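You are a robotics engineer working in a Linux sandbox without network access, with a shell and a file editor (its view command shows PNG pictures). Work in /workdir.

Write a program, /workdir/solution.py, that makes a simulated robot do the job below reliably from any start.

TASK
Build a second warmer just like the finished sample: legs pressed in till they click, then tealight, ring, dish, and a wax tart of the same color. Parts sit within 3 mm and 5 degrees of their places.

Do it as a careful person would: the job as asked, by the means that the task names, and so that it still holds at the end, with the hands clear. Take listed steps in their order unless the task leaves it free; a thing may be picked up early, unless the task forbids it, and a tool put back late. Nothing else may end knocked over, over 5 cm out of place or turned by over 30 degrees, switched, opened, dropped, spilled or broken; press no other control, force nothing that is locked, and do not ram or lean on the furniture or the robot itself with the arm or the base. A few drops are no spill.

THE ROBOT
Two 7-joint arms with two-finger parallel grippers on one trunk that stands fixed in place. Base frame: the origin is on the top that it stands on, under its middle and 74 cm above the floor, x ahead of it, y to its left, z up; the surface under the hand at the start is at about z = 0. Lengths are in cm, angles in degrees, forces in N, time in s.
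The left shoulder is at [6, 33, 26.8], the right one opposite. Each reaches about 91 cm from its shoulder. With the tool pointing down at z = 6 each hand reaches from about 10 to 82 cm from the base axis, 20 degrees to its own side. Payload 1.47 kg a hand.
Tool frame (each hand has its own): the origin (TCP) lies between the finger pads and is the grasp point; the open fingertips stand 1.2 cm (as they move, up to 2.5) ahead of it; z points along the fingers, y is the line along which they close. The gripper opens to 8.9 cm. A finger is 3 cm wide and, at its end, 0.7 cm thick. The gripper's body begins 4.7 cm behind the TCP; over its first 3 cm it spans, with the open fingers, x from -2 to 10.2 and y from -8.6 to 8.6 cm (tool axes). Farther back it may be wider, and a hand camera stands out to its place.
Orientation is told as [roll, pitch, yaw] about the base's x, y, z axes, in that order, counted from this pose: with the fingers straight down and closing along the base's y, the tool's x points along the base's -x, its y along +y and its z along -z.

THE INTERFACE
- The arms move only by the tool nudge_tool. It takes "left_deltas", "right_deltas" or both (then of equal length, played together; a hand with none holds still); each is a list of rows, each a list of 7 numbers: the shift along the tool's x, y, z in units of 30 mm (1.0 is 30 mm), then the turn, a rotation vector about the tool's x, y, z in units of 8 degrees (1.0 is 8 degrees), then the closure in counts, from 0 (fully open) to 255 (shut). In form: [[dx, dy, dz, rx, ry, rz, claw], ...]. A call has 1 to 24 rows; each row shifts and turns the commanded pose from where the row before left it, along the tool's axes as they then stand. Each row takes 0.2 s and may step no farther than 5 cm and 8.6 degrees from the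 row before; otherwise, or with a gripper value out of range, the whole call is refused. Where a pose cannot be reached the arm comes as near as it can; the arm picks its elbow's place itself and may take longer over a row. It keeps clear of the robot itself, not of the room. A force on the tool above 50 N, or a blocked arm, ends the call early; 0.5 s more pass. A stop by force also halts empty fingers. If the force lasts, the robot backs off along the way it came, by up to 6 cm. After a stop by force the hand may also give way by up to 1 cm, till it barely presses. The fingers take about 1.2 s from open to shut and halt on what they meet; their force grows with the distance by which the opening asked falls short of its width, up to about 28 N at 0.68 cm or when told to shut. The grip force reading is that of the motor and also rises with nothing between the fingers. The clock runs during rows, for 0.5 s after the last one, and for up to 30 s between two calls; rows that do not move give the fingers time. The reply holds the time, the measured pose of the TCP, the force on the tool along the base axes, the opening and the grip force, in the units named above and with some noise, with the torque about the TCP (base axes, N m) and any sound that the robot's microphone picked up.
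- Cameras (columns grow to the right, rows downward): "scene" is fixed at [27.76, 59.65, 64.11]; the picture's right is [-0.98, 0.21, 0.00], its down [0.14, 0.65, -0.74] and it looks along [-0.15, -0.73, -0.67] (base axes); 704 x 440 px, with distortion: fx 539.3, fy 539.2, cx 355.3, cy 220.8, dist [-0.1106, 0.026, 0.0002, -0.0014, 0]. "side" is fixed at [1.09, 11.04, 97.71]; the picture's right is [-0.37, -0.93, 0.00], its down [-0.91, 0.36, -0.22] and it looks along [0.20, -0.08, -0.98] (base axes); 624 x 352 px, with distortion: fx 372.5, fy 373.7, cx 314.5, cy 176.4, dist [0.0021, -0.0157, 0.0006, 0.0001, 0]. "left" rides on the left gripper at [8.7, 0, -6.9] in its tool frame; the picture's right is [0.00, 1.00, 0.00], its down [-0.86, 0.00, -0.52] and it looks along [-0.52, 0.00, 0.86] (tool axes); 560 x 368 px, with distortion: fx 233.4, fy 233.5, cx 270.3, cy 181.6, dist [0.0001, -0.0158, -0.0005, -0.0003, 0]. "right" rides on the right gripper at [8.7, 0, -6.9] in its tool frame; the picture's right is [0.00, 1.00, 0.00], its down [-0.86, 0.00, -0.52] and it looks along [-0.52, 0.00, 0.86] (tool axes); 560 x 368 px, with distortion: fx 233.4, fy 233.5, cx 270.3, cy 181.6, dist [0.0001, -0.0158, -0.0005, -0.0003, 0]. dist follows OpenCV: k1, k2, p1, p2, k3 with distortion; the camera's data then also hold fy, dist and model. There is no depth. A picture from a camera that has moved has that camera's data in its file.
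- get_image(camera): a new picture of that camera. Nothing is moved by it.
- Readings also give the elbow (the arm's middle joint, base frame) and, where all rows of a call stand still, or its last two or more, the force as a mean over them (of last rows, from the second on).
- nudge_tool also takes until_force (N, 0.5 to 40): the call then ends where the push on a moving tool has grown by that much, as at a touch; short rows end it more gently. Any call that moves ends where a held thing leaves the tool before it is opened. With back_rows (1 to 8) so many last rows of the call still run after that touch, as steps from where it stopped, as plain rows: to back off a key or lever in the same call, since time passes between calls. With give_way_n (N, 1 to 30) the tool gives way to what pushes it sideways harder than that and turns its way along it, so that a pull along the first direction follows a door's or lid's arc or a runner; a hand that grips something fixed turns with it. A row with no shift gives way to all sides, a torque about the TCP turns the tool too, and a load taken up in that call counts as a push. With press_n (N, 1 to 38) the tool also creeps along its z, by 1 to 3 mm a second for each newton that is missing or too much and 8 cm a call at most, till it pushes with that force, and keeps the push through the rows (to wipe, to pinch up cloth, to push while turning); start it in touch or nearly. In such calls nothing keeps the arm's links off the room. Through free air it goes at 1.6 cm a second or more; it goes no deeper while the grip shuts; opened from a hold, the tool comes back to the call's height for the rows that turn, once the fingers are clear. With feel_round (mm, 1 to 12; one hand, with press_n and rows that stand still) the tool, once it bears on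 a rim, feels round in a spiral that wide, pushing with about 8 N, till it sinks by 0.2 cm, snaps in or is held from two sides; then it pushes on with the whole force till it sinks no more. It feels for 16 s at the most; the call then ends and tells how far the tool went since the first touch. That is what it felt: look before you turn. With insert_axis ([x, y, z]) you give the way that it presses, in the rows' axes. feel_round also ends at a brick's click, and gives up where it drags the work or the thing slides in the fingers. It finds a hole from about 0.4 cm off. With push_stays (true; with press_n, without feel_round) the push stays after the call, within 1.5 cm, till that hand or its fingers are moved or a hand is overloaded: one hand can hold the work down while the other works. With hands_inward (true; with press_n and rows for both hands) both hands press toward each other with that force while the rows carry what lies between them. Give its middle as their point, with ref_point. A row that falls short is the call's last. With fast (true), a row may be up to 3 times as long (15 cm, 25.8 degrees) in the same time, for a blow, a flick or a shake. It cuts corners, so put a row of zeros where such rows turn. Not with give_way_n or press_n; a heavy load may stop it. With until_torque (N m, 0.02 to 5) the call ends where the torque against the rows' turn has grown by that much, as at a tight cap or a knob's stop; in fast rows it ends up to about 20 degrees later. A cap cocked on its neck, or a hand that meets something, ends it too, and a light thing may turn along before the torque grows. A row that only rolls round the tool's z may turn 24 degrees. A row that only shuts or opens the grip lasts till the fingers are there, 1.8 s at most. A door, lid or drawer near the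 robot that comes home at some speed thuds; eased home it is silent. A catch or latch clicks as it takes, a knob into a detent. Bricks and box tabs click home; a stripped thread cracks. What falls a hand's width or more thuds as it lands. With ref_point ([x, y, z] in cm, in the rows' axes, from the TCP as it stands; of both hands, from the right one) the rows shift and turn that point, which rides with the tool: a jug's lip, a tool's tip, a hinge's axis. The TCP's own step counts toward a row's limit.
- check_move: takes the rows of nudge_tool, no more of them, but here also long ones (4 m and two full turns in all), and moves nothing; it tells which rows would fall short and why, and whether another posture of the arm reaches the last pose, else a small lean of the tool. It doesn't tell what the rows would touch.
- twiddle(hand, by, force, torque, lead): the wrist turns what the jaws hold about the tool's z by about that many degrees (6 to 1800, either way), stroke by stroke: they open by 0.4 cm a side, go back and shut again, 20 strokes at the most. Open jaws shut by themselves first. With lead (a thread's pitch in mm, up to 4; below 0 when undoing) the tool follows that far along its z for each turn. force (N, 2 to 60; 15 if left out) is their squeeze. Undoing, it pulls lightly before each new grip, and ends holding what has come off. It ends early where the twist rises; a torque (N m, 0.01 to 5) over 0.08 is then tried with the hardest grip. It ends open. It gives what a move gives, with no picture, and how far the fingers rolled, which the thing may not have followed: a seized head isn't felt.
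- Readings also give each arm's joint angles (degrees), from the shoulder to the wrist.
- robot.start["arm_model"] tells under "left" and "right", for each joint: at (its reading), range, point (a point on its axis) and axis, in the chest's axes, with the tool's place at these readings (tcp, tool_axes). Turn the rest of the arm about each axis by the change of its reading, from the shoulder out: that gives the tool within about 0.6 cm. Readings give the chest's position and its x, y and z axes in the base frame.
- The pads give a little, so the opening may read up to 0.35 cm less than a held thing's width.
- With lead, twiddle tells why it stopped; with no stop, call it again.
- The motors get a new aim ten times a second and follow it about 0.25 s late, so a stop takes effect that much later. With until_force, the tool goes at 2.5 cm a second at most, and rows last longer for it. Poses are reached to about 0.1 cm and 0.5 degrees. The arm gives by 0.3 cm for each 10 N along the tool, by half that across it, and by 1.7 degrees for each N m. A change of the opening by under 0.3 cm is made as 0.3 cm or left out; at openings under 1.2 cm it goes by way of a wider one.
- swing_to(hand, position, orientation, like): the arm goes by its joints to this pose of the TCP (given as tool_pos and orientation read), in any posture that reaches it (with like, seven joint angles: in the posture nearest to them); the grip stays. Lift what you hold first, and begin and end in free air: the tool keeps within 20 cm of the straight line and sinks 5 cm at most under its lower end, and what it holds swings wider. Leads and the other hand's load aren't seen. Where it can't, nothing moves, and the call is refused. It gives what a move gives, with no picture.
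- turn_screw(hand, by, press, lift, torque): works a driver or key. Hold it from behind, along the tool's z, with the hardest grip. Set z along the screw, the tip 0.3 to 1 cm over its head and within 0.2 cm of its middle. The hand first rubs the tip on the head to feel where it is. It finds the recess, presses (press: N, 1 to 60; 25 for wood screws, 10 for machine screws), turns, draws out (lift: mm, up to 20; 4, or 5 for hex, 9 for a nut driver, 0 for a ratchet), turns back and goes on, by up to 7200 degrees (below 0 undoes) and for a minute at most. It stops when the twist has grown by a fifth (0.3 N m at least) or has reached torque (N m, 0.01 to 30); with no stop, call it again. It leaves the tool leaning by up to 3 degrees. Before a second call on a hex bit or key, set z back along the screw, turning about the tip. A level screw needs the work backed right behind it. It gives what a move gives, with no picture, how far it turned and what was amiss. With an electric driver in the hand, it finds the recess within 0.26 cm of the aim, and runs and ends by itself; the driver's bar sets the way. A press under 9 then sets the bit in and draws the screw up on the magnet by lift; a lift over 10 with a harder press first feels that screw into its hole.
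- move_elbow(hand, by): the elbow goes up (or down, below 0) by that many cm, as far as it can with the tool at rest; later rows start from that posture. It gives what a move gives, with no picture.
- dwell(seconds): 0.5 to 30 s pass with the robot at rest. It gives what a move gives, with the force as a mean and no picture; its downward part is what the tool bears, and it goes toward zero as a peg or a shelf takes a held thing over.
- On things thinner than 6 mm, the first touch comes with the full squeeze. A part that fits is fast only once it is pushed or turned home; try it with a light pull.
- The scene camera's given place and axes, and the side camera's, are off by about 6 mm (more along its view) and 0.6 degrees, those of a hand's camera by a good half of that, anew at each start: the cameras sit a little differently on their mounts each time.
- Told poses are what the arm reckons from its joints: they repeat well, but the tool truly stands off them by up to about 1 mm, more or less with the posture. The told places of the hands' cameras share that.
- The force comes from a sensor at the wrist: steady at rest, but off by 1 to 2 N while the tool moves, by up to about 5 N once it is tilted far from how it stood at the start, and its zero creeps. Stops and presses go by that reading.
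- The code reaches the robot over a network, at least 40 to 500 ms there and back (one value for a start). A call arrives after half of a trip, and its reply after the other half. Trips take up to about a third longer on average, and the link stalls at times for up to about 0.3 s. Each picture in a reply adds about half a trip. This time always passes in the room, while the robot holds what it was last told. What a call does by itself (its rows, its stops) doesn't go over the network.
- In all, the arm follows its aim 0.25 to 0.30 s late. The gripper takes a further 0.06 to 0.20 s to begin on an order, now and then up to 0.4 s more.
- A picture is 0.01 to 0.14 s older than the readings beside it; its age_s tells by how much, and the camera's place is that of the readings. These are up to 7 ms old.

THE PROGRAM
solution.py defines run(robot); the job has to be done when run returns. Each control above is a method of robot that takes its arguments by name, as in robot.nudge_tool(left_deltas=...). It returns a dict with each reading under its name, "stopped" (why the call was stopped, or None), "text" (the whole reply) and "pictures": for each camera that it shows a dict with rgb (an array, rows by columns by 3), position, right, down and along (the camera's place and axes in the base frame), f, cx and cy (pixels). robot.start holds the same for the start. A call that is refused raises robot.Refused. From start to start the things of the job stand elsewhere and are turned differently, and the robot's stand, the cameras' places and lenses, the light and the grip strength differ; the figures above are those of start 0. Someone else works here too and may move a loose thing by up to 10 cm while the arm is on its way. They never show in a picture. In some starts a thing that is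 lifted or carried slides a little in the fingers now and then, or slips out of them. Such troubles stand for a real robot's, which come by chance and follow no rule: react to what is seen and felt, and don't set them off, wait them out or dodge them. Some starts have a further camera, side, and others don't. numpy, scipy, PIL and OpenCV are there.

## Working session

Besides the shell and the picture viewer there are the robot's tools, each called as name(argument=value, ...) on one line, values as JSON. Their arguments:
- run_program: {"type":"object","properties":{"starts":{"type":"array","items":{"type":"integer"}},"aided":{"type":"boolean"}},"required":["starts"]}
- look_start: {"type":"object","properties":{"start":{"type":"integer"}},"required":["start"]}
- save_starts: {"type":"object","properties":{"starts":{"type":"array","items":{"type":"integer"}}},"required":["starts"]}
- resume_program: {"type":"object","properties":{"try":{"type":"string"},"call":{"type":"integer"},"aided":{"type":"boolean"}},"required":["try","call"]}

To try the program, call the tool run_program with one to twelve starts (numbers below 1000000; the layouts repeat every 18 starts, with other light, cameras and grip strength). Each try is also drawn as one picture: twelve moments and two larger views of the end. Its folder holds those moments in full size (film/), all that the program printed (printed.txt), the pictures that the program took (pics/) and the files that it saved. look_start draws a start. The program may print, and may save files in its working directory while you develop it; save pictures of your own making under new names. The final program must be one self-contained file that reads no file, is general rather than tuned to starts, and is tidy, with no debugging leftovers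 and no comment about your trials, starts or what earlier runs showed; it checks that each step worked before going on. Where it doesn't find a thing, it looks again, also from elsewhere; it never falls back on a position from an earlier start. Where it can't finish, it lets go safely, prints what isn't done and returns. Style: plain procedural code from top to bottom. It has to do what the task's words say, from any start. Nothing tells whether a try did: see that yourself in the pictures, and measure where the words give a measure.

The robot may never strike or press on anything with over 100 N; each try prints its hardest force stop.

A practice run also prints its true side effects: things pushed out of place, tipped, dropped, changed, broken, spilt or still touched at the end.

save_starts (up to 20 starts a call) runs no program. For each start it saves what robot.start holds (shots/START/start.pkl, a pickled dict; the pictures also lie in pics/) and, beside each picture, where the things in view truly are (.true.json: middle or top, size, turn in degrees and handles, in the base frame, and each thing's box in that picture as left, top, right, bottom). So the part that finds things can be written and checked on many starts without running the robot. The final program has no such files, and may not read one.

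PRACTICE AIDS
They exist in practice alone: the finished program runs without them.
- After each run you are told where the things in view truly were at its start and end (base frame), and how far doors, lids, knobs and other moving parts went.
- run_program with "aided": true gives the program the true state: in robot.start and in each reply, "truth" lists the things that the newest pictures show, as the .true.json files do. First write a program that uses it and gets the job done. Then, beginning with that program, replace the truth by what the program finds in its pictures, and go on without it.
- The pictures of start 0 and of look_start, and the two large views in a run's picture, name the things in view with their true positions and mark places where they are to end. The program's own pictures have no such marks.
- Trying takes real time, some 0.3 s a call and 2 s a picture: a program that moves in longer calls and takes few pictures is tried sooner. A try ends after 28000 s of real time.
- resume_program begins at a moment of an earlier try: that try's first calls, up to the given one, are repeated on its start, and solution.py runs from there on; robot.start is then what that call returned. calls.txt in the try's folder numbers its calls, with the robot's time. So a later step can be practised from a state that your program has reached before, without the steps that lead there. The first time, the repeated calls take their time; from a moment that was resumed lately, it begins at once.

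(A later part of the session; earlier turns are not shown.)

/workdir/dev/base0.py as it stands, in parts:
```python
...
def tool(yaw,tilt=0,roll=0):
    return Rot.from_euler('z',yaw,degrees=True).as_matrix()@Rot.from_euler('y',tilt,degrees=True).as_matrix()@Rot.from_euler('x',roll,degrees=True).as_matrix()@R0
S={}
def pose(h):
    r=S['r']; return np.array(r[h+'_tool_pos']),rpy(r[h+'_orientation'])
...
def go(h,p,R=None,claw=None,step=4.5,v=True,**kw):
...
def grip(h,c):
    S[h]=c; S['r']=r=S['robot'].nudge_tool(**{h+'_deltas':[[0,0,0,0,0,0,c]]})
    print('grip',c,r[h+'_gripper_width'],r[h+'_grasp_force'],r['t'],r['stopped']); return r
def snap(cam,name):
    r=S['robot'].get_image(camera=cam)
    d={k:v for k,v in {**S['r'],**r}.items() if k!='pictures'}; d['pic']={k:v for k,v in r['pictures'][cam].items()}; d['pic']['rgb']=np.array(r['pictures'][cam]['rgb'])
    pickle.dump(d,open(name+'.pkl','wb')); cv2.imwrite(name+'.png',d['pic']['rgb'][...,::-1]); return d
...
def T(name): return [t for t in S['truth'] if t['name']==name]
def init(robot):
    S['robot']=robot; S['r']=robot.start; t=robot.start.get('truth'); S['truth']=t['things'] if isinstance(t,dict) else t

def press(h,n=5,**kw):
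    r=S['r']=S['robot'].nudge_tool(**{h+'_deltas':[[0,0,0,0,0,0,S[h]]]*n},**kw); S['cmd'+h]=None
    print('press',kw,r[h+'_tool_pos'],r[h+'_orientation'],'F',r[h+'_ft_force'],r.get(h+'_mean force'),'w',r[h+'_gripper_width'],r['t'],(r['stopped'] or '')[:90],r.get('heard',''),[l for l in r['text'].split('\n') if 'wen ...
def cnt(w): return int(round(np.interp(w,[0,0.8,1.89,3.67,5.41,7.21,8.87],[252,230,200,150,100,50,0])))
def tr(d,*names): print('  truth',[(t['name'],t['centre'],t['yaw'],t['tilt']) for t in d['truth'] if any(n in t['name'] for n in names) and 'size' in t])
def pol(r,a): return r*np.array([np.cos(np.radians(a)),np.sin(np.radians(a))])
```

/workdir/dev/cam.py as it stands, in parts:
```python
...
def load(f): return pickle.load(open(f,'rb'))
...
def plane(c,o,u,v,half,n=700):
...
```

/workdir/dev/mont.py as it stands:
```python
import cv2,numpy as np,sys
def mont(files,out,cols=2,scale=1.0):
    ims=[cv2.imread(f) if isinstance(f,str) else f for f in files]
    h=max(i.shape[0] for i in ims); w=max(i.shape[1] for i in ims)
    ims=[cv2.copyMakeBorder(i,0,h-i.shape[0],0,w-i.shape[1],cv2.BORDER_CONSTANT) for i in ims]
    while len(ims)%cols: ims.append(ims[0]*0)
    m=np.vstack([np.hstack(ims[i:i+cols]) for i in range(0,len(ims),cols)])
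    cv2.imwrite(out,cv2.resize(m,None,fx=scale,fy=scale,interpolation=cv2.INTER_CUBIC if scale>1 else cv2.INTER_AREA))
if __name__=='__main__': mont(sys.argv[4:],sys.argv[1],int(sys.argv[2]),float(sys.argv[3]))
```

run_program(starts=[0], aided=true)

```text
start 0: the program ran to its end; ended at 85 s after 52 calls; force stops 0; side effects: none; picture: runs/005_start0/film.png
truly, at the start (base frame, cm): warmer base middle [24.7, -0.1, 1.2], turned -92.0 degrees; tall tealight middle [10.3, 1.0, 1.1], turned -114.0 degrees; warmer ring middle [31.0, -15.9, 0.4], turned 140.0 degrees; warmer dish middle [19.8, -37.2, 1.3], turned -32.0 degrees; pink wax tart middle [18.0, 19.6, 0.9], turned -168.0 degrees; brass leg middle [42.2, 18.3, 5.9], turned -115.0 degrees; brass leg middle [40.2, 13.8, 5.9], turned -115.0 degrees; brass leg middle [38.1, 9.3, 5.9], turned -115.0 degrees; sample warmer middle [40.0, -2.0, 7.7], turned -90.0 degrees; leg block middle [40.2, 13.8, 1.0], turned -115.0 degrees; ring rest middle [21.5, -17.0, 0.5], turned -90.0 degrees; green wax tart middle [29.0, -27.0, 0.9], turned -90.0 degrees; carousel turntable middle [68.0, -12.0, 10.3], turned 90.0 degrees; leaflet middle [50.6, -40.0, 13.3], turned 90.0 degrees
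truly, at the end (base frame, cm): warmer base middle [24.7, 0.0, 1.2], turned -92.0 degrees; tall tealight middle [10.3, 1.0, 1.1], turned -114.0 degrees; warmer ring middle [31.0, -15.9, 0.4], turned 140.0 degrees; warmer dish middle [19.8, -37.2, 1.3], turned -32.0 degrees; pink wax tart middle [18.0, 19.6, 0.9], turned -168.0 degrees; brass leg middle [22.8, -3.1, 6.3], turned -112.0 degrees; brass leg middle [23.0, 3.2, 6.3], turned -110.0 degrees; brass leg middle [28.3, -0.2, 6.3], turned -114.0 degrees; sample warmer middle [40.0, -2.0, 7.7], turned -90.0 degrees; ring rest middle [21.5, -17.0, 0.5], turned -90.0 degrees; leg block middle [40.0, 13.8, 1.0], turned -114.0 degrees; green wax tart middle [29.0, -27.0, 0.9], turned -90.0 degrees
] w 1.21   
go right [22.78 -3.14  9.  ] -> [22.8, -3.04, 9.53] [0.0, 0.1, 0.2] F [0.8, -0.1, 0.5] w 1.21 stopped in row 10 (right hand): the force on the tool change  
press {'press_n': 15} [22.83, -2.94, 9.52] [-0.2, 0.0, 0.1] F [-0.5, -3.9, 13.4] [-0.72, -3.58, 12.53] w 1.21 58.4   []
press {'press_n': 30} [22.91, -3.03, 8.39] [-0.1, -0.1, -0.1] F [0.0, -10.4, 20.9] [-0.57, -9.49, 20.75] w 1.21 60.1  snap []
grip 183 2.48 0.0 61.8 None
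  truth [('warmer base', [24.7, 0.0, 1.2], -92.0, 0), ('brass leg', [22.8, -3.1, 6.3], -112.0, 0), ('brass leg', [23.0, 3.2, 6.3], -110.0, 0), ('brass leg', [28.3, -0.2, 6.3], -114.0, 0), ('leg block', [40.0, 13.8, 1.0], -114.0, 0)]
[49.5, -23.3, 10.7, 145.5, 5.0, 57.3, -123.2]
go right [25 -5 24] -> [25.07, -4.95, 24.02] [-0.3, 0.0, -99.7] F [-0.1, 0.4, -0.2] w 2.48   [30.1, -28.2, 22.2, 139.5, 11.4, 67.4, -34.8]
go right [22 -3 24] -> [22.04, -2.87, 23.94] [0.2, -0.3, 177.9] F [0.0, -0.1, 0.1] w 5.47   [14.4, -34.2, 40.2, 138.3, 22.7, 70.9, 43.5]
-182.3 every row is in reach
-122.3 every row is in reach
-152.3 every row is in reach
-212 every row is in reach
-92 right hand would fall short: row 2 (row 2: the arm would meet the robot's body; short by 1.1 cm and 0.0 degrees; no clear posture reaches the last pose from here; it does with the tool turned by [1.0, 15.0, 0.0] degrees about the base axes)
go right [25 -5 24] -> [25.05, -4.9, 23.98] [-0.1, -0.2, -89.9] F [-0.2, 0.1, -0.1] w 3.76   [32.4, -27.7, 20.5, 139.5, 10.1, 67.2, -43.4]
go right [25  0 24] -> [25.02, 0.08, 24.0] [-0.3, 0.0, 0.1] F [0.0, 0.0, -0.2] w 3.76   [48.0, -17.4, 11.0, 132.4, 3.5, 65.0, -123.0]
[25.         25.27494913 34.60618176]
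t: 81.2
left_tool_pos: [25.0, 25.27, 34.58]
left_orientation: [0.2, -54.8, -90.2]
left_ft_force: [-0.2, -0.4, -0.1]
left_wrist_torque: [0.03, 0.0, 0.01]
left_gripper_width: 8.87
left_grasp_force: 0.1
left_joint angles: [-51.8, -49.9, 8.1, 147.4, 46.5, 121.3, 51.5]
left_elbow: [-5.2, 17.52, 49.59]
right_tool_pos: [25.01, 0.07, 23.98]
right_orientation: [-0.3, 0.1, -0.1]
right_ft_force: [-0.2, -0.1, -0.2]
right_wrist_torque: [0.0, -0.03, 0.0]
right_gripper_width: 3.76
right_grasp_force: 0.1
right_joint angles: [48.0, -17.5, 11.1, 132.4, 3.6, 65.0, -122.8]
right_elbow: [2.68, -35.22, 56.3]
chest position: [-0.02, -0.01, 26.82]
chest axes: [[1.0, 0.0, 0.0], [0.0, 1.0, 0.0], [0.0, 0.0, 1.0]]
go right [25  0 24] -> [25.05, 0.05, 23.95] [-0.2, -0.1, -90.1] F [0.0, 0.1, 0.0] w 3.76   [35.6, -18.6, 22.1, 132.4, 7.7, 65.3, -36.5]
```

```bash
cd /workdir; d=$(ls -d runs/* | tail -1); cut -c1-330 $d/printed.txt | head -42; tail -12 $d/calls.txt
```

```text
go left [25 50 35] -> [24.88, 50.04, 35.0] [0.1, 0.1, 40.0] F [0.0, 0.2, -0.2] w 8.87   [30.6, -64.5, -34.7, 129.7, -32.5, 107.3, -136.6]
grip 255 1.21 27.8 8.7 None
go right [28.3  -0.24 10.6 ] -> [28.33, -0.28, 10.65] [0.0, 0.0, 0.2] F [0.0, 0.0, -1.0] w 1.21   
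go right [28.3  -0.24  9.  ] -> [28.33, -0.24, 9.56] [-0.1, 0.1, 0.1] F [0.1, 0.2, 0.0] w 1.21 stopped in row 9 (right hand): the force on the tool changed  
press {'press_n': 15} [28.49, -0.19, 9.4] [0.1, -0.3, 0.0] F [-0.2, -4.2, 12.2] [-0.84, -3.45, 11.78] w 1.21 18.2  snap []
press {'press_n': 30} [28.65, -0.2, 8.28] [0.2, -0.5, -0.2] F [1.5, -6.7, 19.5] [0.98, -6.78, 19.51] w 1.21 19.9   []
grip 183 2.48 0.1 22.1 None
grip 255 1.21 28.3 28.2 None
go right [23.03  3.09 10.6 ] -> [23.05, 3.12, 10.64] [0.2, 0.0, 0.0] F [0.0, 0.0, -0.6] w 1.21   
go right [23.03  3.09  9.  ] -> [23.08, 3.16, 9.5] [0.2, 0.0, 0.0] F [0.1, 0.0, 0.1] w 1.21 stopped in row 9 (right hand): the force on the tool changed  
press {'press_n': 15} [23.18, 3.28, 9.44] [0.0, 0.0, 0.1] F [-2.0, -3.8, 14.7] [-1.87, -3.6, 13.17] w 1.21 38.0   []
press {'press_n': 30} [23.16, 3.3, 8.62] [-0.2, -0.1, -0.1] F [-3.9, -6.5, 22.4] [-3.53, -6.06, 21.72] w 1.21 39.8  snap []
grip 183 2.48 0.1 41.9 None
grip 255 1.21 28.1 48.1 None
go right [22.78 -3.14 10.6 ] -> [22.76, -3.08, 10.66] [0.0, 0.1, 0.2] F [-0.1, 0.4, -0.9] w 1.21   
go right [22.78 -3.14  9.  ] -> [22.8, -3.04, 9.53] [0.0, 0.1, 0.2] F [0.8, -0.1, 0.5] w 1.21 stopped in row 10 (right hand): the force on the tool change  
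press {'press_n': 15} [22.83, -2.94, 9.52] [-0.2, 0.0, 0.1] F [-0.5, -3.9, 13.4] [-0.72, -3.58, 12.53] w 1.21 58.4   []
press {'press_n': 30} [22.91, -3.03, 8.39] [-0.1, -0.1, -0.1] F [0.0, -10.4, 20.9] [-0.57, -9.49, 20.75] w 1.21 60.1  snap []
grip 183 2.48 0.0 61.8 None
  truth [('warmer base', [24.7, 0.0, 1.2], -92.0, 0), ('brass leg', [22.8, -3.1, 6.3], -112.0, 0), ('brass leg', [23.0, 3.2, 6.3], -110.0, 0), ('brass leg', [28.3, -0.2, 6.3], -114.0, 0), ('leg block', [40.0, 13.8, 1.0], -114.0, 0)]
[49.5, -23.3, 10.7, 145.5, 5.0, 57.3, -123.2]
go right [25 -5 24] -> [25.07, -4.95, 24.02] [-0.3, 0.0, -99.7] F [-0.1, 0.4, -0.2] w 2.48   [30.1, -28.2, 22.2, 139.5, 11.4, 67.4, -34.8]
go right [22 -3 24] -> [22.04, -2.87, 23.94] [0.2, -0.3, 177.9] F [0.0, -0.1, 0.1] w 5.47   [14.4, -34.2, 40.2, 138.3, 22.7, 70.9, 43.5]
-182.3 every row is in reach
-122.3 every row is in reach
-152.3 every row is in reach
-212 every row is in reach
-92 right hand would fall short: row 2 (row 2: the arm would meet the robot's body; short by 1.1 cm and 0.0 degrees; no clear posture reaches the last pose from here; it does with the tool turned by [1.0, 15.0, 0.0] degrees about the base axes)
go right [25 -5 24] -> [25.05, -4.9, 23.98] [-0.1, -0.2, -89.9] F [-0.2, 0.1, -0.1] w 3.76   [32.4, -27.7, 20.5, 139.5, 10.1, 67.2, -43.4]
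go right [25  0 24] -> [25.02, 0.08, 24.0] [-0.3, 0.0, 0.1] F [0.0, 0.0, -0.2] w 3.76   [48.0, -17.4, 11.0, 132.4, 3.5, 65.0, -123.0]
[25.         25.27494913 34.60618176]
t: 81.2
left_tool_pos: [25.0, 25.27, 34.58]
left_orientation: [0.2, -54.8, -90.2]
left_ft_force: [-0.2, -0.4, -0.1]
left_wrist_torque: [0.03, 0.0, 0.01]
left_gripper_width: 8.87
left_grasp_force: 0.1
left_joint angles: [-51.8, -49.9, 8.1, 147.4, 46.5, 121.3, 51.5]
left_elbow: [-5.2, 17.52, 49.59]
right_tool_pos: [25.01, 0.07, 23.98]
right_orientation: [-0.3, 0.1, -0.1]
41 69.7 s check_move
42 69.9 s check_move
43 70.1 s check_move
44 70.3 s check_move
45 70.5 s check_move
46 73.5 s nudge_tool
47 76.7 s nudge_tool
48 81.2 s swing_to
49 81.4 s get_image
50 84.6 s nudge_tool
51 84.8 s get_image
52 85.0 s get_image
```

```bash
cd /workdir; python3 - <<'E'
import sys; sys.path.insert(0,'/workdir/dev')
from cam import *
a=load('runs/005_start0/c_side.pkl')['pic']; b=load('runs/005_start0/c_side2.pkl')['pic']
mont([plane(a,[25,0.07,24],[-1,0,0],[0,0,-1],14),plane(b,[25,0.07,24],[-1,0,0],[0,0,-1],14)],'pics/v.png')
print(a['position'])
E
```

```text
[25.16 36.01 31.51]
```

View /workdir/pics/v.png

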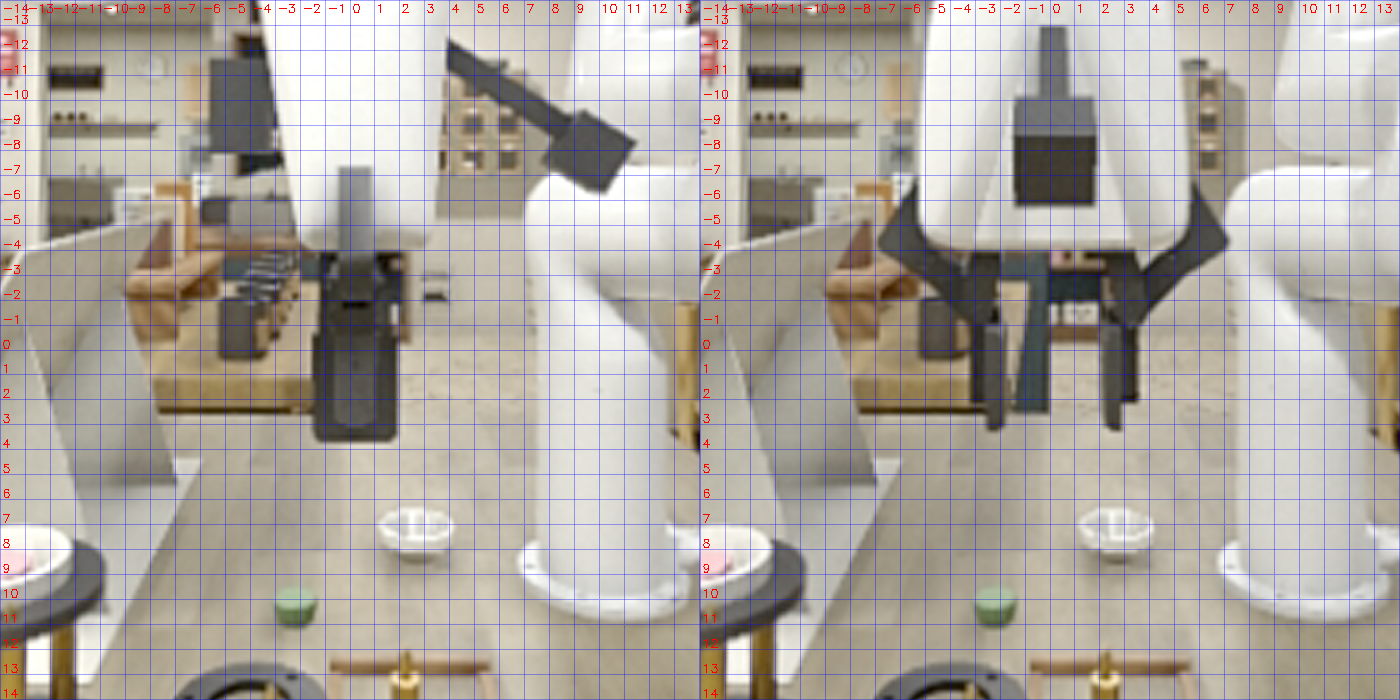

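```bash
cd /workdir; cat dev/base0.py > solution.py; cat >> solution.py <<'E'
def run(robot):
    init(robot)
    h='right'; B=np.array([24.7,-0.02]); A=-2.0; S[h]=cnt(5.5)
    for w in (6,3.8,2):
        go(h,[16,-9,20],claw=cnt(w),v=0); go(h,[16,-9,3.0],v=0); go(h,[16,-9,1.5],step=0.1,until_force=2)
    go(h,[16,-9,20],claw=cnt(5.2),v=0)
    Tl=np.array([10.3,1.0])
    R=tool(-182); q=np.r_[Tl,3.45]+R[:,0]*(-0.8)
    print(R[:,0])
    go(h,q+[3,0,12],R);go(h,q+[0,0,4],R); snap(h,'d_pre'); go(h,q); snap(h,'d_at'); grip(h,255)
    go(h,q+[0,0,4],v=0); go(h,q+[3,0,16]); d=snap(h,'d_held'); tr(d,'tea')
    R=tool(-182+60); q=np.r_[B,3.45+1.8]+R[:,0]*(-0.8)
    go(h,q+[0,0,14],R); d=snap(h,'d_over'); tr(d,'tea','base')
    go(h,q+[0,0,8],R)
    go(h,q+[0,0,1.5],R,step=0.5,until_force=3); d=snap(h,'d_low'); tr(d,'tea','base')
    go(h,q+[0,0,-0.5],R,step=0.1,until_force=3); d=snap(h,'d_low2'); tr(d,'tea','base'); snap('scene','d_scene')
    grip(h,cnt(4.6)); p,_=pose(h)
    go(h,p+[0,0,12],step=1);d=snap(h,'d_done'); tr(d,'tea','base')
E
```

```text
(no output)
```

resume_program(try="005_start0", call=40, aided=true)

```text
start 0: the program ran to its end; ended at 110 s after 30 calls; force stops 0; side effects: none; picture: runs/006_start0/film.png
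truly, at the start (base frame, cm): warmer base middle [24.7, -0.1, 1.2], turned -92.0 degrees; tall tealight middle [10.3, 1.0, 1.1], turned -114.0 degrees; warmer ring middle [31.0, -15.9, 0.4], turned 140.0 degrees; warmer dish middle [19.8, -37.2, 1.3], turned -32.0 degrees; pink wax tart middle [18.0, 19.6, 0.9], turned -168.0 degrees; brass leg middle [42.2, 18.3, 5.9], turned -115.0 degrees; brass leg middle [40.2, 13.8, 5.9], turned -115.0 degrees; brass leg middle [38.1, 9.3, 5.9], turned -115.0 degrees; sample warmer middle [40.0, -2.0, 7.7], turned -90.0 degrees; leg block middle [40.2, 13.8, 1.0], turned -115.0 degrees; ring rest middle [21.5, -17.0, 0.5], turned -90.0 degrees; green wax tart middle [29.0, -27.0, 0.9], turned -90.0 degrees; carousel turntable middle [68.0, -12.0, 10.3], turned 90.0 degrees; leaflet middle [50.6, -40.0, 13.3], turned 90.0 degrees
truly, at the end (base frame, cm): warmer base middle [24.7, 0.0, 1.2], turned -92.0 degrees; tall tealight middle [24.7, 0.0, 2.7], turned -55.0 degrees; warmer ring middle [31.0, -15.9, 0.4], turned 140.0 degrees; warmer dish middle [19.8, -37.2, 1.3], turned -32.0 degrees; pink wax tart middle [18.0, 19.6, 0.9], turned -168.0 degrees; brass leg middle [22.8, -3.1, 6.3], turned -112.0 degrees; brass leg middle [23.0, 3.2, 6.3], turned -110.0 degrees; brass leg middle [28.3, -0.2, 6.3], turned -114.0 degrees; sample warmer middle [40.0, -2.0, 7.7], turned -90.0 degrees; ring rest middle [21.5, -17.0, 0.5], turned -90.0 degrees; leg block middle [40.0, 13.8, 1.0], turned -114.0 degrees; green wax tart middle [29.0, -27.0, 0.9], turned -90.0 degrees
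go right [16.  -9.   1.5] -> [16.02, -9.0, 2.16] [0.1, -0.3, 178.0] F [0.0, 0.1, 0.5] w 5.97 stopped in row 10 (right hand): the force on the tool change  
go right [16.  -9.   1.5] -> [15.95, -9.01, 2.48] [0.1, -0.3, 178.0] F [-0.1, 0.4, -0.2] w 3.76 stopped in row 7 (right hand): the force on the tool changed  
go right [16.  -9.   1.5] -> [16.06, -9.0, 2.56] [0.2, -0.3, 178.0] F [-0.1, 0.3, 0.1] w 1.96 stopped in row 6 (right hand): the force on the tool changed  
[ 0.99939083 -0.0348995   0.        ]
go right [12.5   1.03 15.45] -> [12.43, 1.05, 15.43] [0.3, 0.2, 178.1] F [0.0, 0.1, 0.0] w 5.17   
go right [9.5  1.03 7.45] -> [9.52, 0.97, 7.41] [0.2, 0.2, 177.9] F [-0.1, -0.6, -0.4] w 5.17   
go right [9.5  1.03 3.45] -> [9.51, 1.04, 3.44] [0.2, 0.2, 178.0] F [-0.2, 0.0, -0.2] w 5.17   
grip 255 3.76 27.2 92.6 None
go right [12.5   1.03 19.45] -> [12.43, 0.98, 19.45] [0.0, 0.2, 178.0] F [0.0, 0.2, -0.5] w 3.76   
  truth [('tall tealight', [13.3, 0.9, 17.1], -114.0, 0)]
go right [24.28 -0.7  19.25] -> [24.27, -0.74, 19.27] [0.3, 0.1, -122.1] F [-0.4, 0.5, 0.0] w 3.76   
  truth [('warmer base', [24.7, 0.0, 1.2], -92.0, 0), ('tall tealight', [24.7, -0.1, 16.8], -54.0, 0)]
go right [24.28 -0.7  13.25] -> [24.17, -0.74, 13.31] [0.1, 0.1, -122.2] F [0.1, -0.3, -0.6] w 3.76   
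go right [24.28 -0.7   6.75] -> [24.22, -0.68, 6.84] [0.1, 0.1, -122.2] F [-0.2, 0.4, -0.1] w 3.76   
  truth [('warmer base', [24.7, 0.0, 1.2], -92.0, 0), ('tall tealight', [24.6, 0.0, 4.4], -54.0, 0)]
go right [24.28 -0.7   4.75] -> [24.24, -0.7, 6.27] [0.0, 0.2, -122.2] F [-0.1, -0.2, 0.6] w 3.76 stopped in row 8 (right hand): the force on the tool changed  
  truth [('warmer base', [24.7, 0.0, 1.2], -92.0, 0), ('tall tealight', [24.6, 0.0, 3.8], -54.0, 0)]
grip 123 4.61 0.1 106.2 None
go right [24.24 -0.69 18.27] -> [24.23, -0.72, 18.25] [0.0, 0.2, -122.2] F [0.0, 0.0, 0.0] w 4.61   
  truth [('warmer base', [24.7, 0.0, 1.2], -92.0, 0), ('tall tealight', [24.7, 0.0, 2.7], -55.0, 0)]
```

```bash
cd /workdir; d=$(ls -d runs/* | tail -1); cut -c1-230 $d/printed.txt | head -12; cd $d; python3 ../../dev/mont.py ../../pics/v.png 3 1.0 d_pre.png d_at.png d_held.png d_over.png d_low2.png d_done.png
```

```text
go right [16.  -9.   1.5] -> [16.02, -9.0, 2.16] [0.1, -0.3, 178.0] F [0.0, 0.1, 0.5] w 5.97 stopped in row 10 (right hand): the force on the tool change  
go right [16.  -9.   1.5] -> [15.95, -9.01, 2.48] [0.1, -0.3, 178.0] F [-0.1, 0.4, -0.2] w 3.76 stopped in row 7 (right hand): the force on the tool changed  
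go right [16.  -9.   1.5] -> [16.06, -9.0, 2.56] [0.2, -0.3, 178.0] F [-0.1, 0.3, 0.1] w 1.96 stopped in row 6 (right hand): the force on the tool changed  
[ 0.99939083 -0.0348995   0.        ]
go right [12.5   1.03 15.45] -> [12.43, 1.05, 15.43] [0.3, 0.2, 178.1] F [0.0, 0.1, 0.0] w 5.17   
go right [9.5  1.03 7.45] -> [9.52, 0.97, 7.41] [0.2, 0.2, 177.9] F [-0.1, -0.6, -0.4] w 5.17   
go right [9.5  1.03 3.45] -> [9.51, 1.04, 3.44] [0.2, 0.2, 178.0] F [-0.2, 0.0, -0.2] w 5.17   
grip 255 3.76 27.2 92.6 None
go right [12.5   1.03 19.45] -> [12.43, 0.98, 19.45] [0.0, 0.2, 178.0] F [0.0, 0.2, -0.5] w 3.76   
  truth [('tall tealight', [13.3, 0.9, 17.1], -114.0, 0)]
go right [24.28 -0.7  19.25] -> [24.27, -0.74, 19.27] [0.3, 0.1, -122.1] F [-0.4, 0.5, 0.0] w 3.76   
  truth [('warmer base', [24.7, 0.0, 1.2], -92.0, 0), ('tall tealight', [24.7, -0.1, 16.8], -54.0, 0)]
```

View /workdir/pics/v.png

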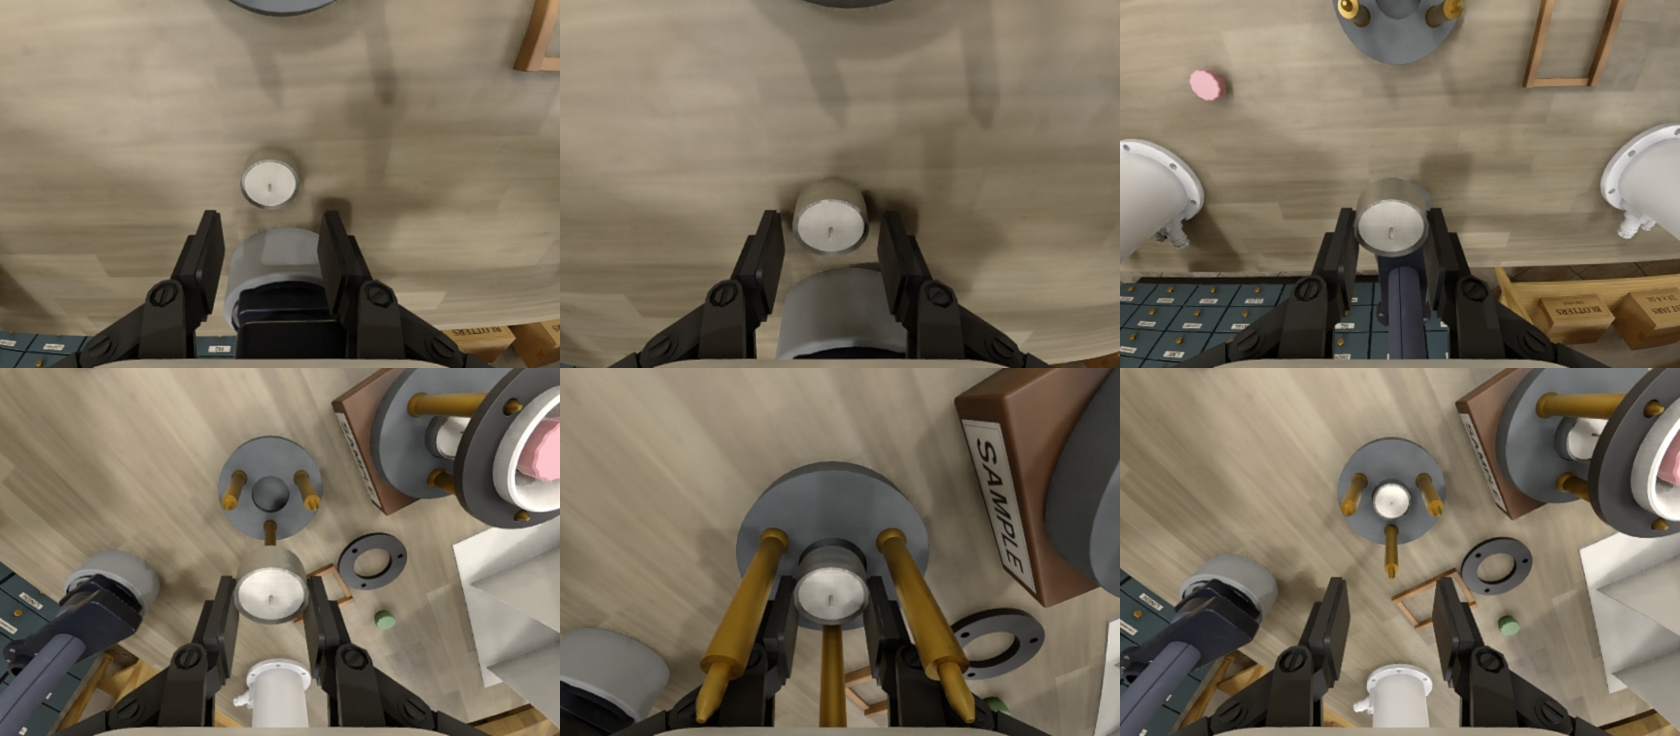

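```bash
cd /workdir; cat dev/base0.py > solution.py; cat >> solution.py <<'E'
def run(robot):
    init(robot)
    h='right'; B=np.array([24.68,-0.03]); A=-2.0; S[h]=cnt(3.8)
    for yaw,offs in ((-122,(0.4,0.6,0.8,1.0,1.1,1.2,1.3)),(-62,(-0.3,-0.45,-0.6,-0.75,-0.9,-1.1))):
        R=tool(yaw); go(h,[*B,20],R,v=0)
        for e in offs:
            q=np.r_[B,0]-R[:,0]*e
            if e==offs[0]: go(h,q+[0,0,15],R,v=0); r=go(h,q+[0,0,7],R,step=1,until_force=2,v=0)
            go(h,q+[0,0,7],R,v=0)
            r=go(h,q+[0,0,5.0],R,step=0.1,until_force=1.5,v=0); p=np.array(r[h+'_tool_pos'])
            r2=press(h,3,press_n=3) if 0 else r
            print(yaw,e,'z',p[2],'e true',np.round(R.T@(np.r_[B,0]-p),2)[:2],np.round(R.T@r[h+'_ft_force'],1),np.round(R.T@r[h+'_wrist_torque'],2),bool(r['stopped']))
            go(h,[p[0],p[1],7],R,v=0)
        go(h,[*p[:2],20],R,v=0)
        d=snap(h,'e'); tr(d,'base')
E
```

```text
(no output)
```

resume_program(try="005_start0", call=40, aided=true)

```text
start 0: the program ran to its end; ended at 151 s after 49 calls; force stops 0; side effects: none; picture: runs/007_start0/film.png
truly, at the start (base frame, cm): warmer base middle [24.7, -0.1, 1.2], turned -92.0 degrees; tall tealight middle [10.3, 1.0, 1.1], turned -114.0 degrees; warmer ring middle [31.0, -15.9, 0.4], turned 140.0 degrees; warmer dish middle [19.8, -37.2, 1.3], turned -32.0 degrees; pink wax tart middle [18.0, 19.6, 0.9], turned -168.0 degrees; brass leg middle [42.2, 18.3, 5.9], turned -115.0 degrees; brass leg middle [40.2, 13.8, 5.9], turned -115.0 degrees; brass leg middle [38.1, 9.3, 5.9], turned -115.0 degrees; sample warmer middle [40.0, -2.0, 7.7], turned -90.0 degrees; leg block middle [40.2, 13.8, 1.0], turned -115.0 degrees; ring rest middle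 [21.5, -17.0, 0.5], turned -90.0 degrees; green wax tart middle [29.0, -27.0, 0.9], turned -90.0 degrees; carousel turntable middle [68.0, -12.0, 10.3], turned 90.0 degrees; leaflet middle [50.6, -40.0, 13.3], turned 90.0 degrees
truly, at the end (base frame, cm): warmer base middle [24.7, 0.0, 1.2], turned -92.0 degrees; tall tealight middle [10.3, 1.0, 1.1], turned -114.0 degrees; warmer ring middle [31.0, -15.9, 0.4], turned 140.0 degrees; warmer dish middle [19.8, -37.2, 1.3], turned -32.0 degrees; pink wax tart middle [18.0, 19.6, 0.9], turned -168.0 degrees; brass leg middle [22.8, -3.1, 6.3], turned -112.0 degrees; brass leg middle [23.0, 3.1, 6.3], turned -110.0 degrees; brass leg middle [28.3, -0.2, 6.3], turned -114.0 degrees; sample warmer middle [40.0, -2.0, 7.7], turned -90.0 degrees; ring rest middle [21.5, -17.0, 0.5], turned -90.0 degrees; leg block middle [40.0, 13.8, 1.0], turned -114.0 degrees
-122 0.4 z 6.28 e true [ 0.4 -0. ] [-0.6  0.2 -0.4] [ 0.02  0.02 -0.02] True
-122 0.6 z 6.28 e true [ 0.64 -0.03] [ 0.  -0.1 -0.1] [-0.02 -0.01 -0.01] True
-122 0.8 z 6.29 e true [ 0.76 -0.01] [ 0.  -0.4  0.1] [-0.04 -0.01 -0.01] True
-122 1.0 z 6.26 e true [0.98 0.01] [-0.1  0.3 -0.8] [0.03 0.01 0.  ] True
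-122 1.1 z 6.14 e true [ 1.1  -0.01] [-0.6 -0.4  0.2] [-0.04 -0.    0.  ] True
-122 1.2 z 5.93 e true [1.22 0.03] [-0.7 -0.4 -0.2] [-0.04  0.03  0.  ] True
-122 1.3 z 5.76 e true [ 1.27 -0.02] [-0.4 -0.1  0.6] [-0.    0.01  0.  ] True
  truth [('warmer base', [24.7, 0.0, 1.2], -92.0, 0)]
-62 -0.3 z 5.3 e true [-0.38 -0.11] [ 0.9 -0.2 -0.3] [-0.01 -0.09  0.02] True
-62 -0.45 z 5.27 e true [-0.43  0.03] [ 0.4 -0.  -0.2] [-0.01 -0.05 -0.01] True
-62 -0.6 z 5.94 e true [-0.55  0.03] [-0.1 -0.3 -0.2] [-0.02 -0.02 -0.01] True
-62 -0.75 z 6.28 e true [-0.76 -0.01] [0.2 0.  0. ] [ 0.02 -0.04 -0.02] True
-62 -0.9 z 6.27 e true [-0.89 -0.02] [ 0.  -0.4 -0.4] [-0.02 -0.01 -0.02] True
-62 -1.1 z 6.27 e true [-1.14 -0.01] [0.2 0.2 0. ] [ 0.02 -0.04 -0.02] True
  truth [('warmer base', [24.7, 0.0, 1.2], -92.0, 0)]
```

```bash
cd /workdir; tail -2 runs/006_start0/calls.txt; cat dev/base0.py > solution.py; cat >> solution.py <<'E'
def run(robot):
    init(robot)
    h='right'; B=np.array([24.68,-0.03]); A=-2.0; S[h]=cnt(4.2)
    C=np.array([31.0,-15.9]); a=170
    R=tool(-100); q=np.r_[C+pol(3.21,a),2.68]
    go(h,[24,-5,22],R,v=0); go(h,q+[0,0,19],R,v=0); go(h,q+[0,0,5],R); snap(h,'f_pre'); go(h,q,R); grip(h,255)
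    go(h,q+[0,0,19],R); d=snap(h,'f_held'); tr(d,'ring')
    R=tool(-92); q=np.r_[B+pol(3.21,178),2.68+9.5]
    go(h,q+[0,0,9],R,v=0); go(h,q+[0,0,2.0],R);  d=snap(h,'f_over'); tr(d,'ring')
    go(h,q+[0,0,-0.5],R,step=0.15,until_force=3); d=snap(h,'f_on'); tr(d,'ring','base')
    grip(h,cnt(3.6)); p,_=pose(h); go(h,p+[0,0,10],R,step=2); d=snap(h,'f_done'); tr(d,'ring','base')
    D=np.array([19.8,-37.2]); R=tool(-180)
    go(h,[30,-20,22],tool(-130),claw=cnt(7.5),v=0); go(h,[28,-37,22],R,v=0)
    q=np.r_[D,2.16+2.6-0.7]
    go(h,[*D,14],R,v=2); go(h,q+[0,0,4],R,v=2); snap(h,'g_pre'); go(h,q,R,v=2); grip(h,255)
    go(h,q+[3,0,8],R); d=snap(h,'g_held'); tr(d,'dish')
    go(h,[28,-37,22],R,v=0); go(h,[28,-20,22],tool(-130),v=0)
    R=tool(-122+30); q=np.r_[B,q[2]+8.8]
    go(h,q+[0,0,8],R); go(h,q+[0,0,2.5],R); d=snap(h,'g_over'); tr(d,'dish')
    go(h,q+[0,0,-0.5],R,step=0.15,until_force=2); d=snap(h,'g_on'); tr(d,'dish','ring')
    grip(h,cnt(7)); p,_=pose(h); go(h,p+[0,0,6],R,step=2); d=snap(h,'g_done'); tr(d,'ring','dish')
    W=np.array([18.0,19.6]); R=tool(-90); q=np.r_[W,2.52+1.7-0.5]
    go(h,[24,0,24],R,claw=cnt(4.5),v=0); go(h,[*W,22],R,v=0); go(h,q+[0,0,4],R); snap(h,'h_pre'); go(h,q,R); grip(h,255)
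    go(h,q+[0,0,18],R); d=snap(h,'h_held'); tr(d,'tart')
    q=np.r_[B,q[2]+9.1]
    go(h,q+[0,0,9],R,v=0); go(h,q+[0,0,2.5],R); d=snap(h,'h_over'); tr(d,'tart')
    go(h,q+[0,0,-0.5],R,step=0.1,until_force=1.5); d=snap(h,'h_on'); tr(d,'tart','dish')
    grip(h,cnt(3.4)); p,_=pose(h); go(h,p+[0,0,6],R,step=2); d=snap(h,'h_done'); tr(d,'tart','dish')
E
```

```text
69 109.3 s nudge_tool
70 109.5 s get_image
```

resume_program(try="006_start0", call=70, aided=true)

```text
start 0: the program ran to its end; ended at 186 s after 52 calls; force stops 1, the hardest at 50 N; side effects: none; picture: runs/008_start0/film.png
truly, at the start (base frame, cm): warmer base middle [24.7, -0.1, 1.2], turned -92.0 degrees; tall tealight middle [10.3, 1.0, 1.1], turned -114.0 degrees; warmer ring middle [31.0, -15.9, 0.4], turned 140.0 degrees; warmer dish middle [19.8, -37.2, 1.3], turned -32.0 degrees; pink wax tart middle [18.0, 19.6, 0.9], turned -168.0 degrees; brass leg middle [42.2, 18.3, 5.9], turned -115.0 degrees; brass leg middle [40.2, 13.8, 5.9], turned -115.0 degrees; brass leg middle [38.1, 9.3, 5.9], turned -115.0 degrees; sample warmer middle [40.0, -2.0, 7.7], turned -90.0 degrees; leg block middle [40.2, 13.8, 1.0], turned -115.0 degrees; ring rest middle [21.5, -17.0, 0.5], turned -90.0 degrees; green wax tart middle [29.0, -27.0, 0.9], turned -90.0 degrees; carousel turntable middle [68.0, -12.0, 10.3], turned 90.0 degrees; leaflet middle [50.6, -40.0, 13.3], turned 90.0 degrees
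truly, at the end (base frame, cm): warmer base middle [24.7, 0.0, 1.2], turned -92.0 degrees; tall tealight middle [24.8, 0.0, 2.7], turned -56.0 degrees; warmer ring middle [32.4, -16.0, 0.4], turned 136.0 degrees; warmer dish middle [19.8, -37.2, 1.3], turned -32.0 degrees; pink wax tart middle [26.0, 0.4, 4.6], turned -163.0 degrees; brass leg middle [22.8, -3.1, 6.3], turned -112.0 degrees; brass leg middle [23.0, 3.2, 6.3], turned -110.0 degrees; brass leg middle [28.3, -0.2, 6.3], turned -114.0 degrees; sample warmer middle [40.0, -2.0, 7.7], turned -90.0 degrees; ring rest middle [22.7, -16.9, 0.5], turned -90.0 degrees; leg block middle [40.0, 13.8, 1.0], turned -114.0 degrees; green wax tart middle [29.0, -27.0, 0.9], turned -90.0 degrees
79.9] F [-0.2, 0.5, -0.2] w 7.48   [-13.0, -81.9, -5.2, 180.6, -5.0, 81.2, -12.9]
go right [ 19.8  -37.2    8.06] -> [19.98, -37.24, 9.16] [-0.4, -0.3, 179.8] F [-0.4, 0.3, -0.1] w 7.48   [30.6, -115.2, -64.2, 181.0, -63.2, 114.8, 32.1]
go right [ 19.8  -37.2    4.06] -> [20.06, -37.26, 8.85] [-0.2, -0.4, 179.8] F [0.0, 0.3, -0.1] w 7.48   [30.6, -115.7, -65.7, 181.2, -64.8, 115.4, 32.3]
grip 255 0.0 22.5 142.2 None
go right [ 22.8  -37.2   12.06] -> [22.76, -37.3, 12.06] [-0.1, -0.5, 179.7] F [-0.3, 0.6, -0.1] w 0.0   
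  truth [('warmer dish', [19.8, -37.2, 1.3], -32.0, 0)]
go right [24.68 -0.03 20.86] -> [24.73, -0.05, 20.84] [-0.3, -0.2, -92.2] F [-0.2, 0.6, 0.2] w 0.0   
go right [24.68 -0.03 15.36] -> [24.83, -0.05, 15.3] [-0.3, 0.0, -92.3] F [-0.1, 0.2, 0.2] w 0.0   
  truth [('warmer dish', [19.8, -37.2, 1.3], -32.0, 0)]
go right [24.68 -0.03 12.36] -> [24.81, -0.12, 12.27] [-0.3, 0.1, -92.3] F [-0.1, 0.4, 0.0] w 0.0   
  truth [('warmer ring', [32.4, -16.0, 0.4], 136.0, 0), ('warmer dish', [19.8, -37.2, 1.3], -32.0, 0), ('ring rest', [22.7, -16.9, 0.5], -90.0, 0)]
grip 56 6.95 0.0 158.2 None
go right [24.78 -0.09 18.3 ] -> [24.81, -0.06, 18.37] [0.2, 0.0, -91.8] F [-0.6, 0.3, 0.1] w 6.95   
  truth [('warmer ring', [32.4, -16.0, 0.4], 136.0, 0), ('warmer dish', [19.8, -37.2, 1.3], -32.0, 0), ('ring rest', [22.7, -16.9, 0.5], -90.0, 0)]
go right [18.   19.6   7.72] -> [17.99, 19.61, 7.77] [0.2, 0.1, -89.7] F [-0.3, 0.4, 0.2] w 4.44   
go right [18.   19.6   3.72] -> [18.01, 19.62, 3.83] [0.2, 0.0, -89.7] F [-0.4, 0.4, 0.1] w 4.44   
grip 255 2.92 28.0 169.2 None
go right [18.   19.6  21.72] -> [17.92, 19.68, 21.68] [0.2, 0.0, -89.7] F [-0.2, 0.2, 0.0] w 2.92   
  truth [('pink wax tart', [17.9, 19.7, 18.7], -169.0, 0)]
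go right [24.68 -0.03 15.32] -> [24.66, -0.01, 15.35] [0.2, 0.0, -89.8] F [-0.3, 0.2, 0.1] w 2.92   
  truth [('pink wax tart', [24.6, 0.0, 12.4], -168.0, 0), ('green wax tart', [29.0, -27.0, 0.9], -90.0, 0)]
go right [24.68 -0.03 12.32] -> [24.7, 0.0, 12.28] [0.2, 0.0, -89.7] F [-0.3, 0.1, 0.1] w 2.92   
  truth [('warmer dish', [19.8, -37.2, 1.3], -32.0, 0), ('pink wax tart', [24.7, 0.0, 9.4], -168.0, 0), ('green wax tart', [29.0, -27.0, 0.9], -90.0, 0)]
grip 158 3.4 0.1 183.8 None
go right [24.7   0.   18.28] -> [24.7, -0.04, 18.34] [0.2, -0.2, -90.3] F [-0.5, 0.3, -0.1] w 3.4   
  truth [('warmer dish', [19.8, -37.2, 1.3], -32.0, 0), ('pink wax tart', [26.0, 0.4, 4.6], -163.0, 0), ('green wax tart', [29.0, -27.0, 0.9], -90.0, 0)]
```

```bash
cd /workdir; d=$(ls -d runs/* | tail -1); cut -c1-200 $d/printed.txt | head -26; cd $d; python3 ../../dev/mont.py ../../pics/v.png 3 1.0 f_pre.png f_held.png f_over.png f_done.png g_pre.png g_over.png h_pre.png h_on.png h_done.png
```

```text
go right [ 27.84 -15.34   7.68] -> [27.85, -15.39, 7.71] [0.0, -0.2, -99.8] F [-0.1, 0.3, 0.2] w 4.2   
go right [ 27.84 -15.34   2.68] -> [27.84, -15.29, 3.25] [-0.6, 0.2, -99.5] F [-6.4, -5.6, 21.7] w 4.44   
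grip 255 1.8 0.0 116.8 stopped in row 1 (right hand): the force on the tool passed its limit at 50 N (the readings are from after the stop); the commanded pose is now the measured one
go right [ 27.84 -15.34  21.68] -> [27.7, -15.36, 21.72] [0.2, 0.2, -100.1] F [-0.7, 0.5, 0.1] w 0.0   
  truth [('warmer ring', [32.4, -16.0, 0.4], 136.0, 0), ('ring rest', [22.7, -16.9, 0.5], -90.0, 0)]
go right [21.47  0.08 14.18] -> [21.45, 0.12, 14.14] [0.2, -0.3, -92.1] F [-0.3, 0.3, 0.0] w 0.0   
  truth [('warmer ring', [32.4, -16.0, 0.4], 136.0, 0), ('ring rest', [22.7, -16.9, 0.5], -90.0, 0)]
go right [21.47  0.08 11.68] -> [21.44, 0.1, 11.59] [0.2, -0.3, -92.1] F [-0.1, 0.3, 0.2] w 0.0   
  truth [('warmer base', [24.7, 0.0, 1.2], -92.0, 0), ('warmer ring', [32.4, -16.0, 0.4], 136.0, 0), ('ring rest', [22.7, -16.9, 0.5], -90.0, 0)]
grip 152 3.6 0.1 129.0 None
go right [21.44  0.09 21.6 ] -> [21.41, 0.04, 21.58] [-0.1, 0.1, -92.1] F [0.0, 0.2, -0.5] w 3.6   
  truth [('warmer base', [24.7, 0.0, 1.2], -92.0, 0), ('warmer ring', [32.4, -16.0, 0.4], 136.0, 0), ('ring rest', [22.7, -16.9, 0.5], -90.0, 0)]
go right [ 19.8 -37.2  14. ] -> [19.79, -37.21, 13.89] [-0.2, 0.1, 179.9] F [-0.2, 0.5, -0.2] w 7.48   [-13.0, -81.9, -5.2, 180.6, -5.0, 81.2, -12.9]
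go right [ 19.8  -37.2    8.06] -> [19.98, -37.24, 9.16] [-0.4, -0.3, 179.8] F [-0.4, 0.3, -0.1] w 7.48   [30.6, -115.2, -64.2, 181.0, -63.2, 114.8, 32.1]
go right [ 19.8  -37.2    4.06] -> [20.06, -37.26, 8.85] [-0.2, -0.4, 179.8] F [0.0, 0.3, -0.1] w 7.48   [30.6, -115.7, -65.7, 181.2, -64.8, 115.4, 32.3]
grip 255 0.0 22.5 142.2 None
go right [ 22.8  -37.2   12.06] -> [22.76, -37.3, 12.06] [-0.1, -0.5, 179.7] F [-0.3, 0.6, -0.1] w 0.0   
  truth [('warmer dish', [19.8, -37.2, 1.3], -32.0, 0)]
go right [24.68 -0.03 20.86] -> [24.73, -0.05, 20.84] [-0.3, -0.2, -92.2] F [-0.2, 0.6, 0.2] w 0.0   
go right [24.68 -0.03 15.36] -> [24.83, -0.05, 15.3] [-0.3, 0.0, -92.3] F [-0.1, 0.2, 0.2] w 0.0   
  truth [('warmer dish', [19.8, -37.2, 1.3], -32.0, 0)]
go right [24.68 -0.03 12.36] -> [24.81, -0.12, 12.27] [-0.3, 0.1, -92.3] F [-0.1, 0.4, 0.0] w 0.0   
  truth [('warmer ring', [32.4, -16.0, 0.4], 136.0, 0), ('warmer dish', [19.8, -37.2, 1.3], -32.0, 0), ('ring rest', [22.7, -16.9, 0.5], -90.0, 0)]
grip 56 6.95 0.0 158.2 None
go right [24.78 -0.09 18.3 ] -> [24.81, -0.06, 18.37] [0.2, 0.0, -91.8] F [-0.6, 0.3, 0.1] w 6.95   
  truth [('warmer ring', [32.4, -16.0, 0.4], 136.0, 0), ('warmer dish', [19.8, -37.2, 1.3], -32.0, 0), ('ring rest', [22.7, -16.9, 0.5], -90.0, 0)]
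```

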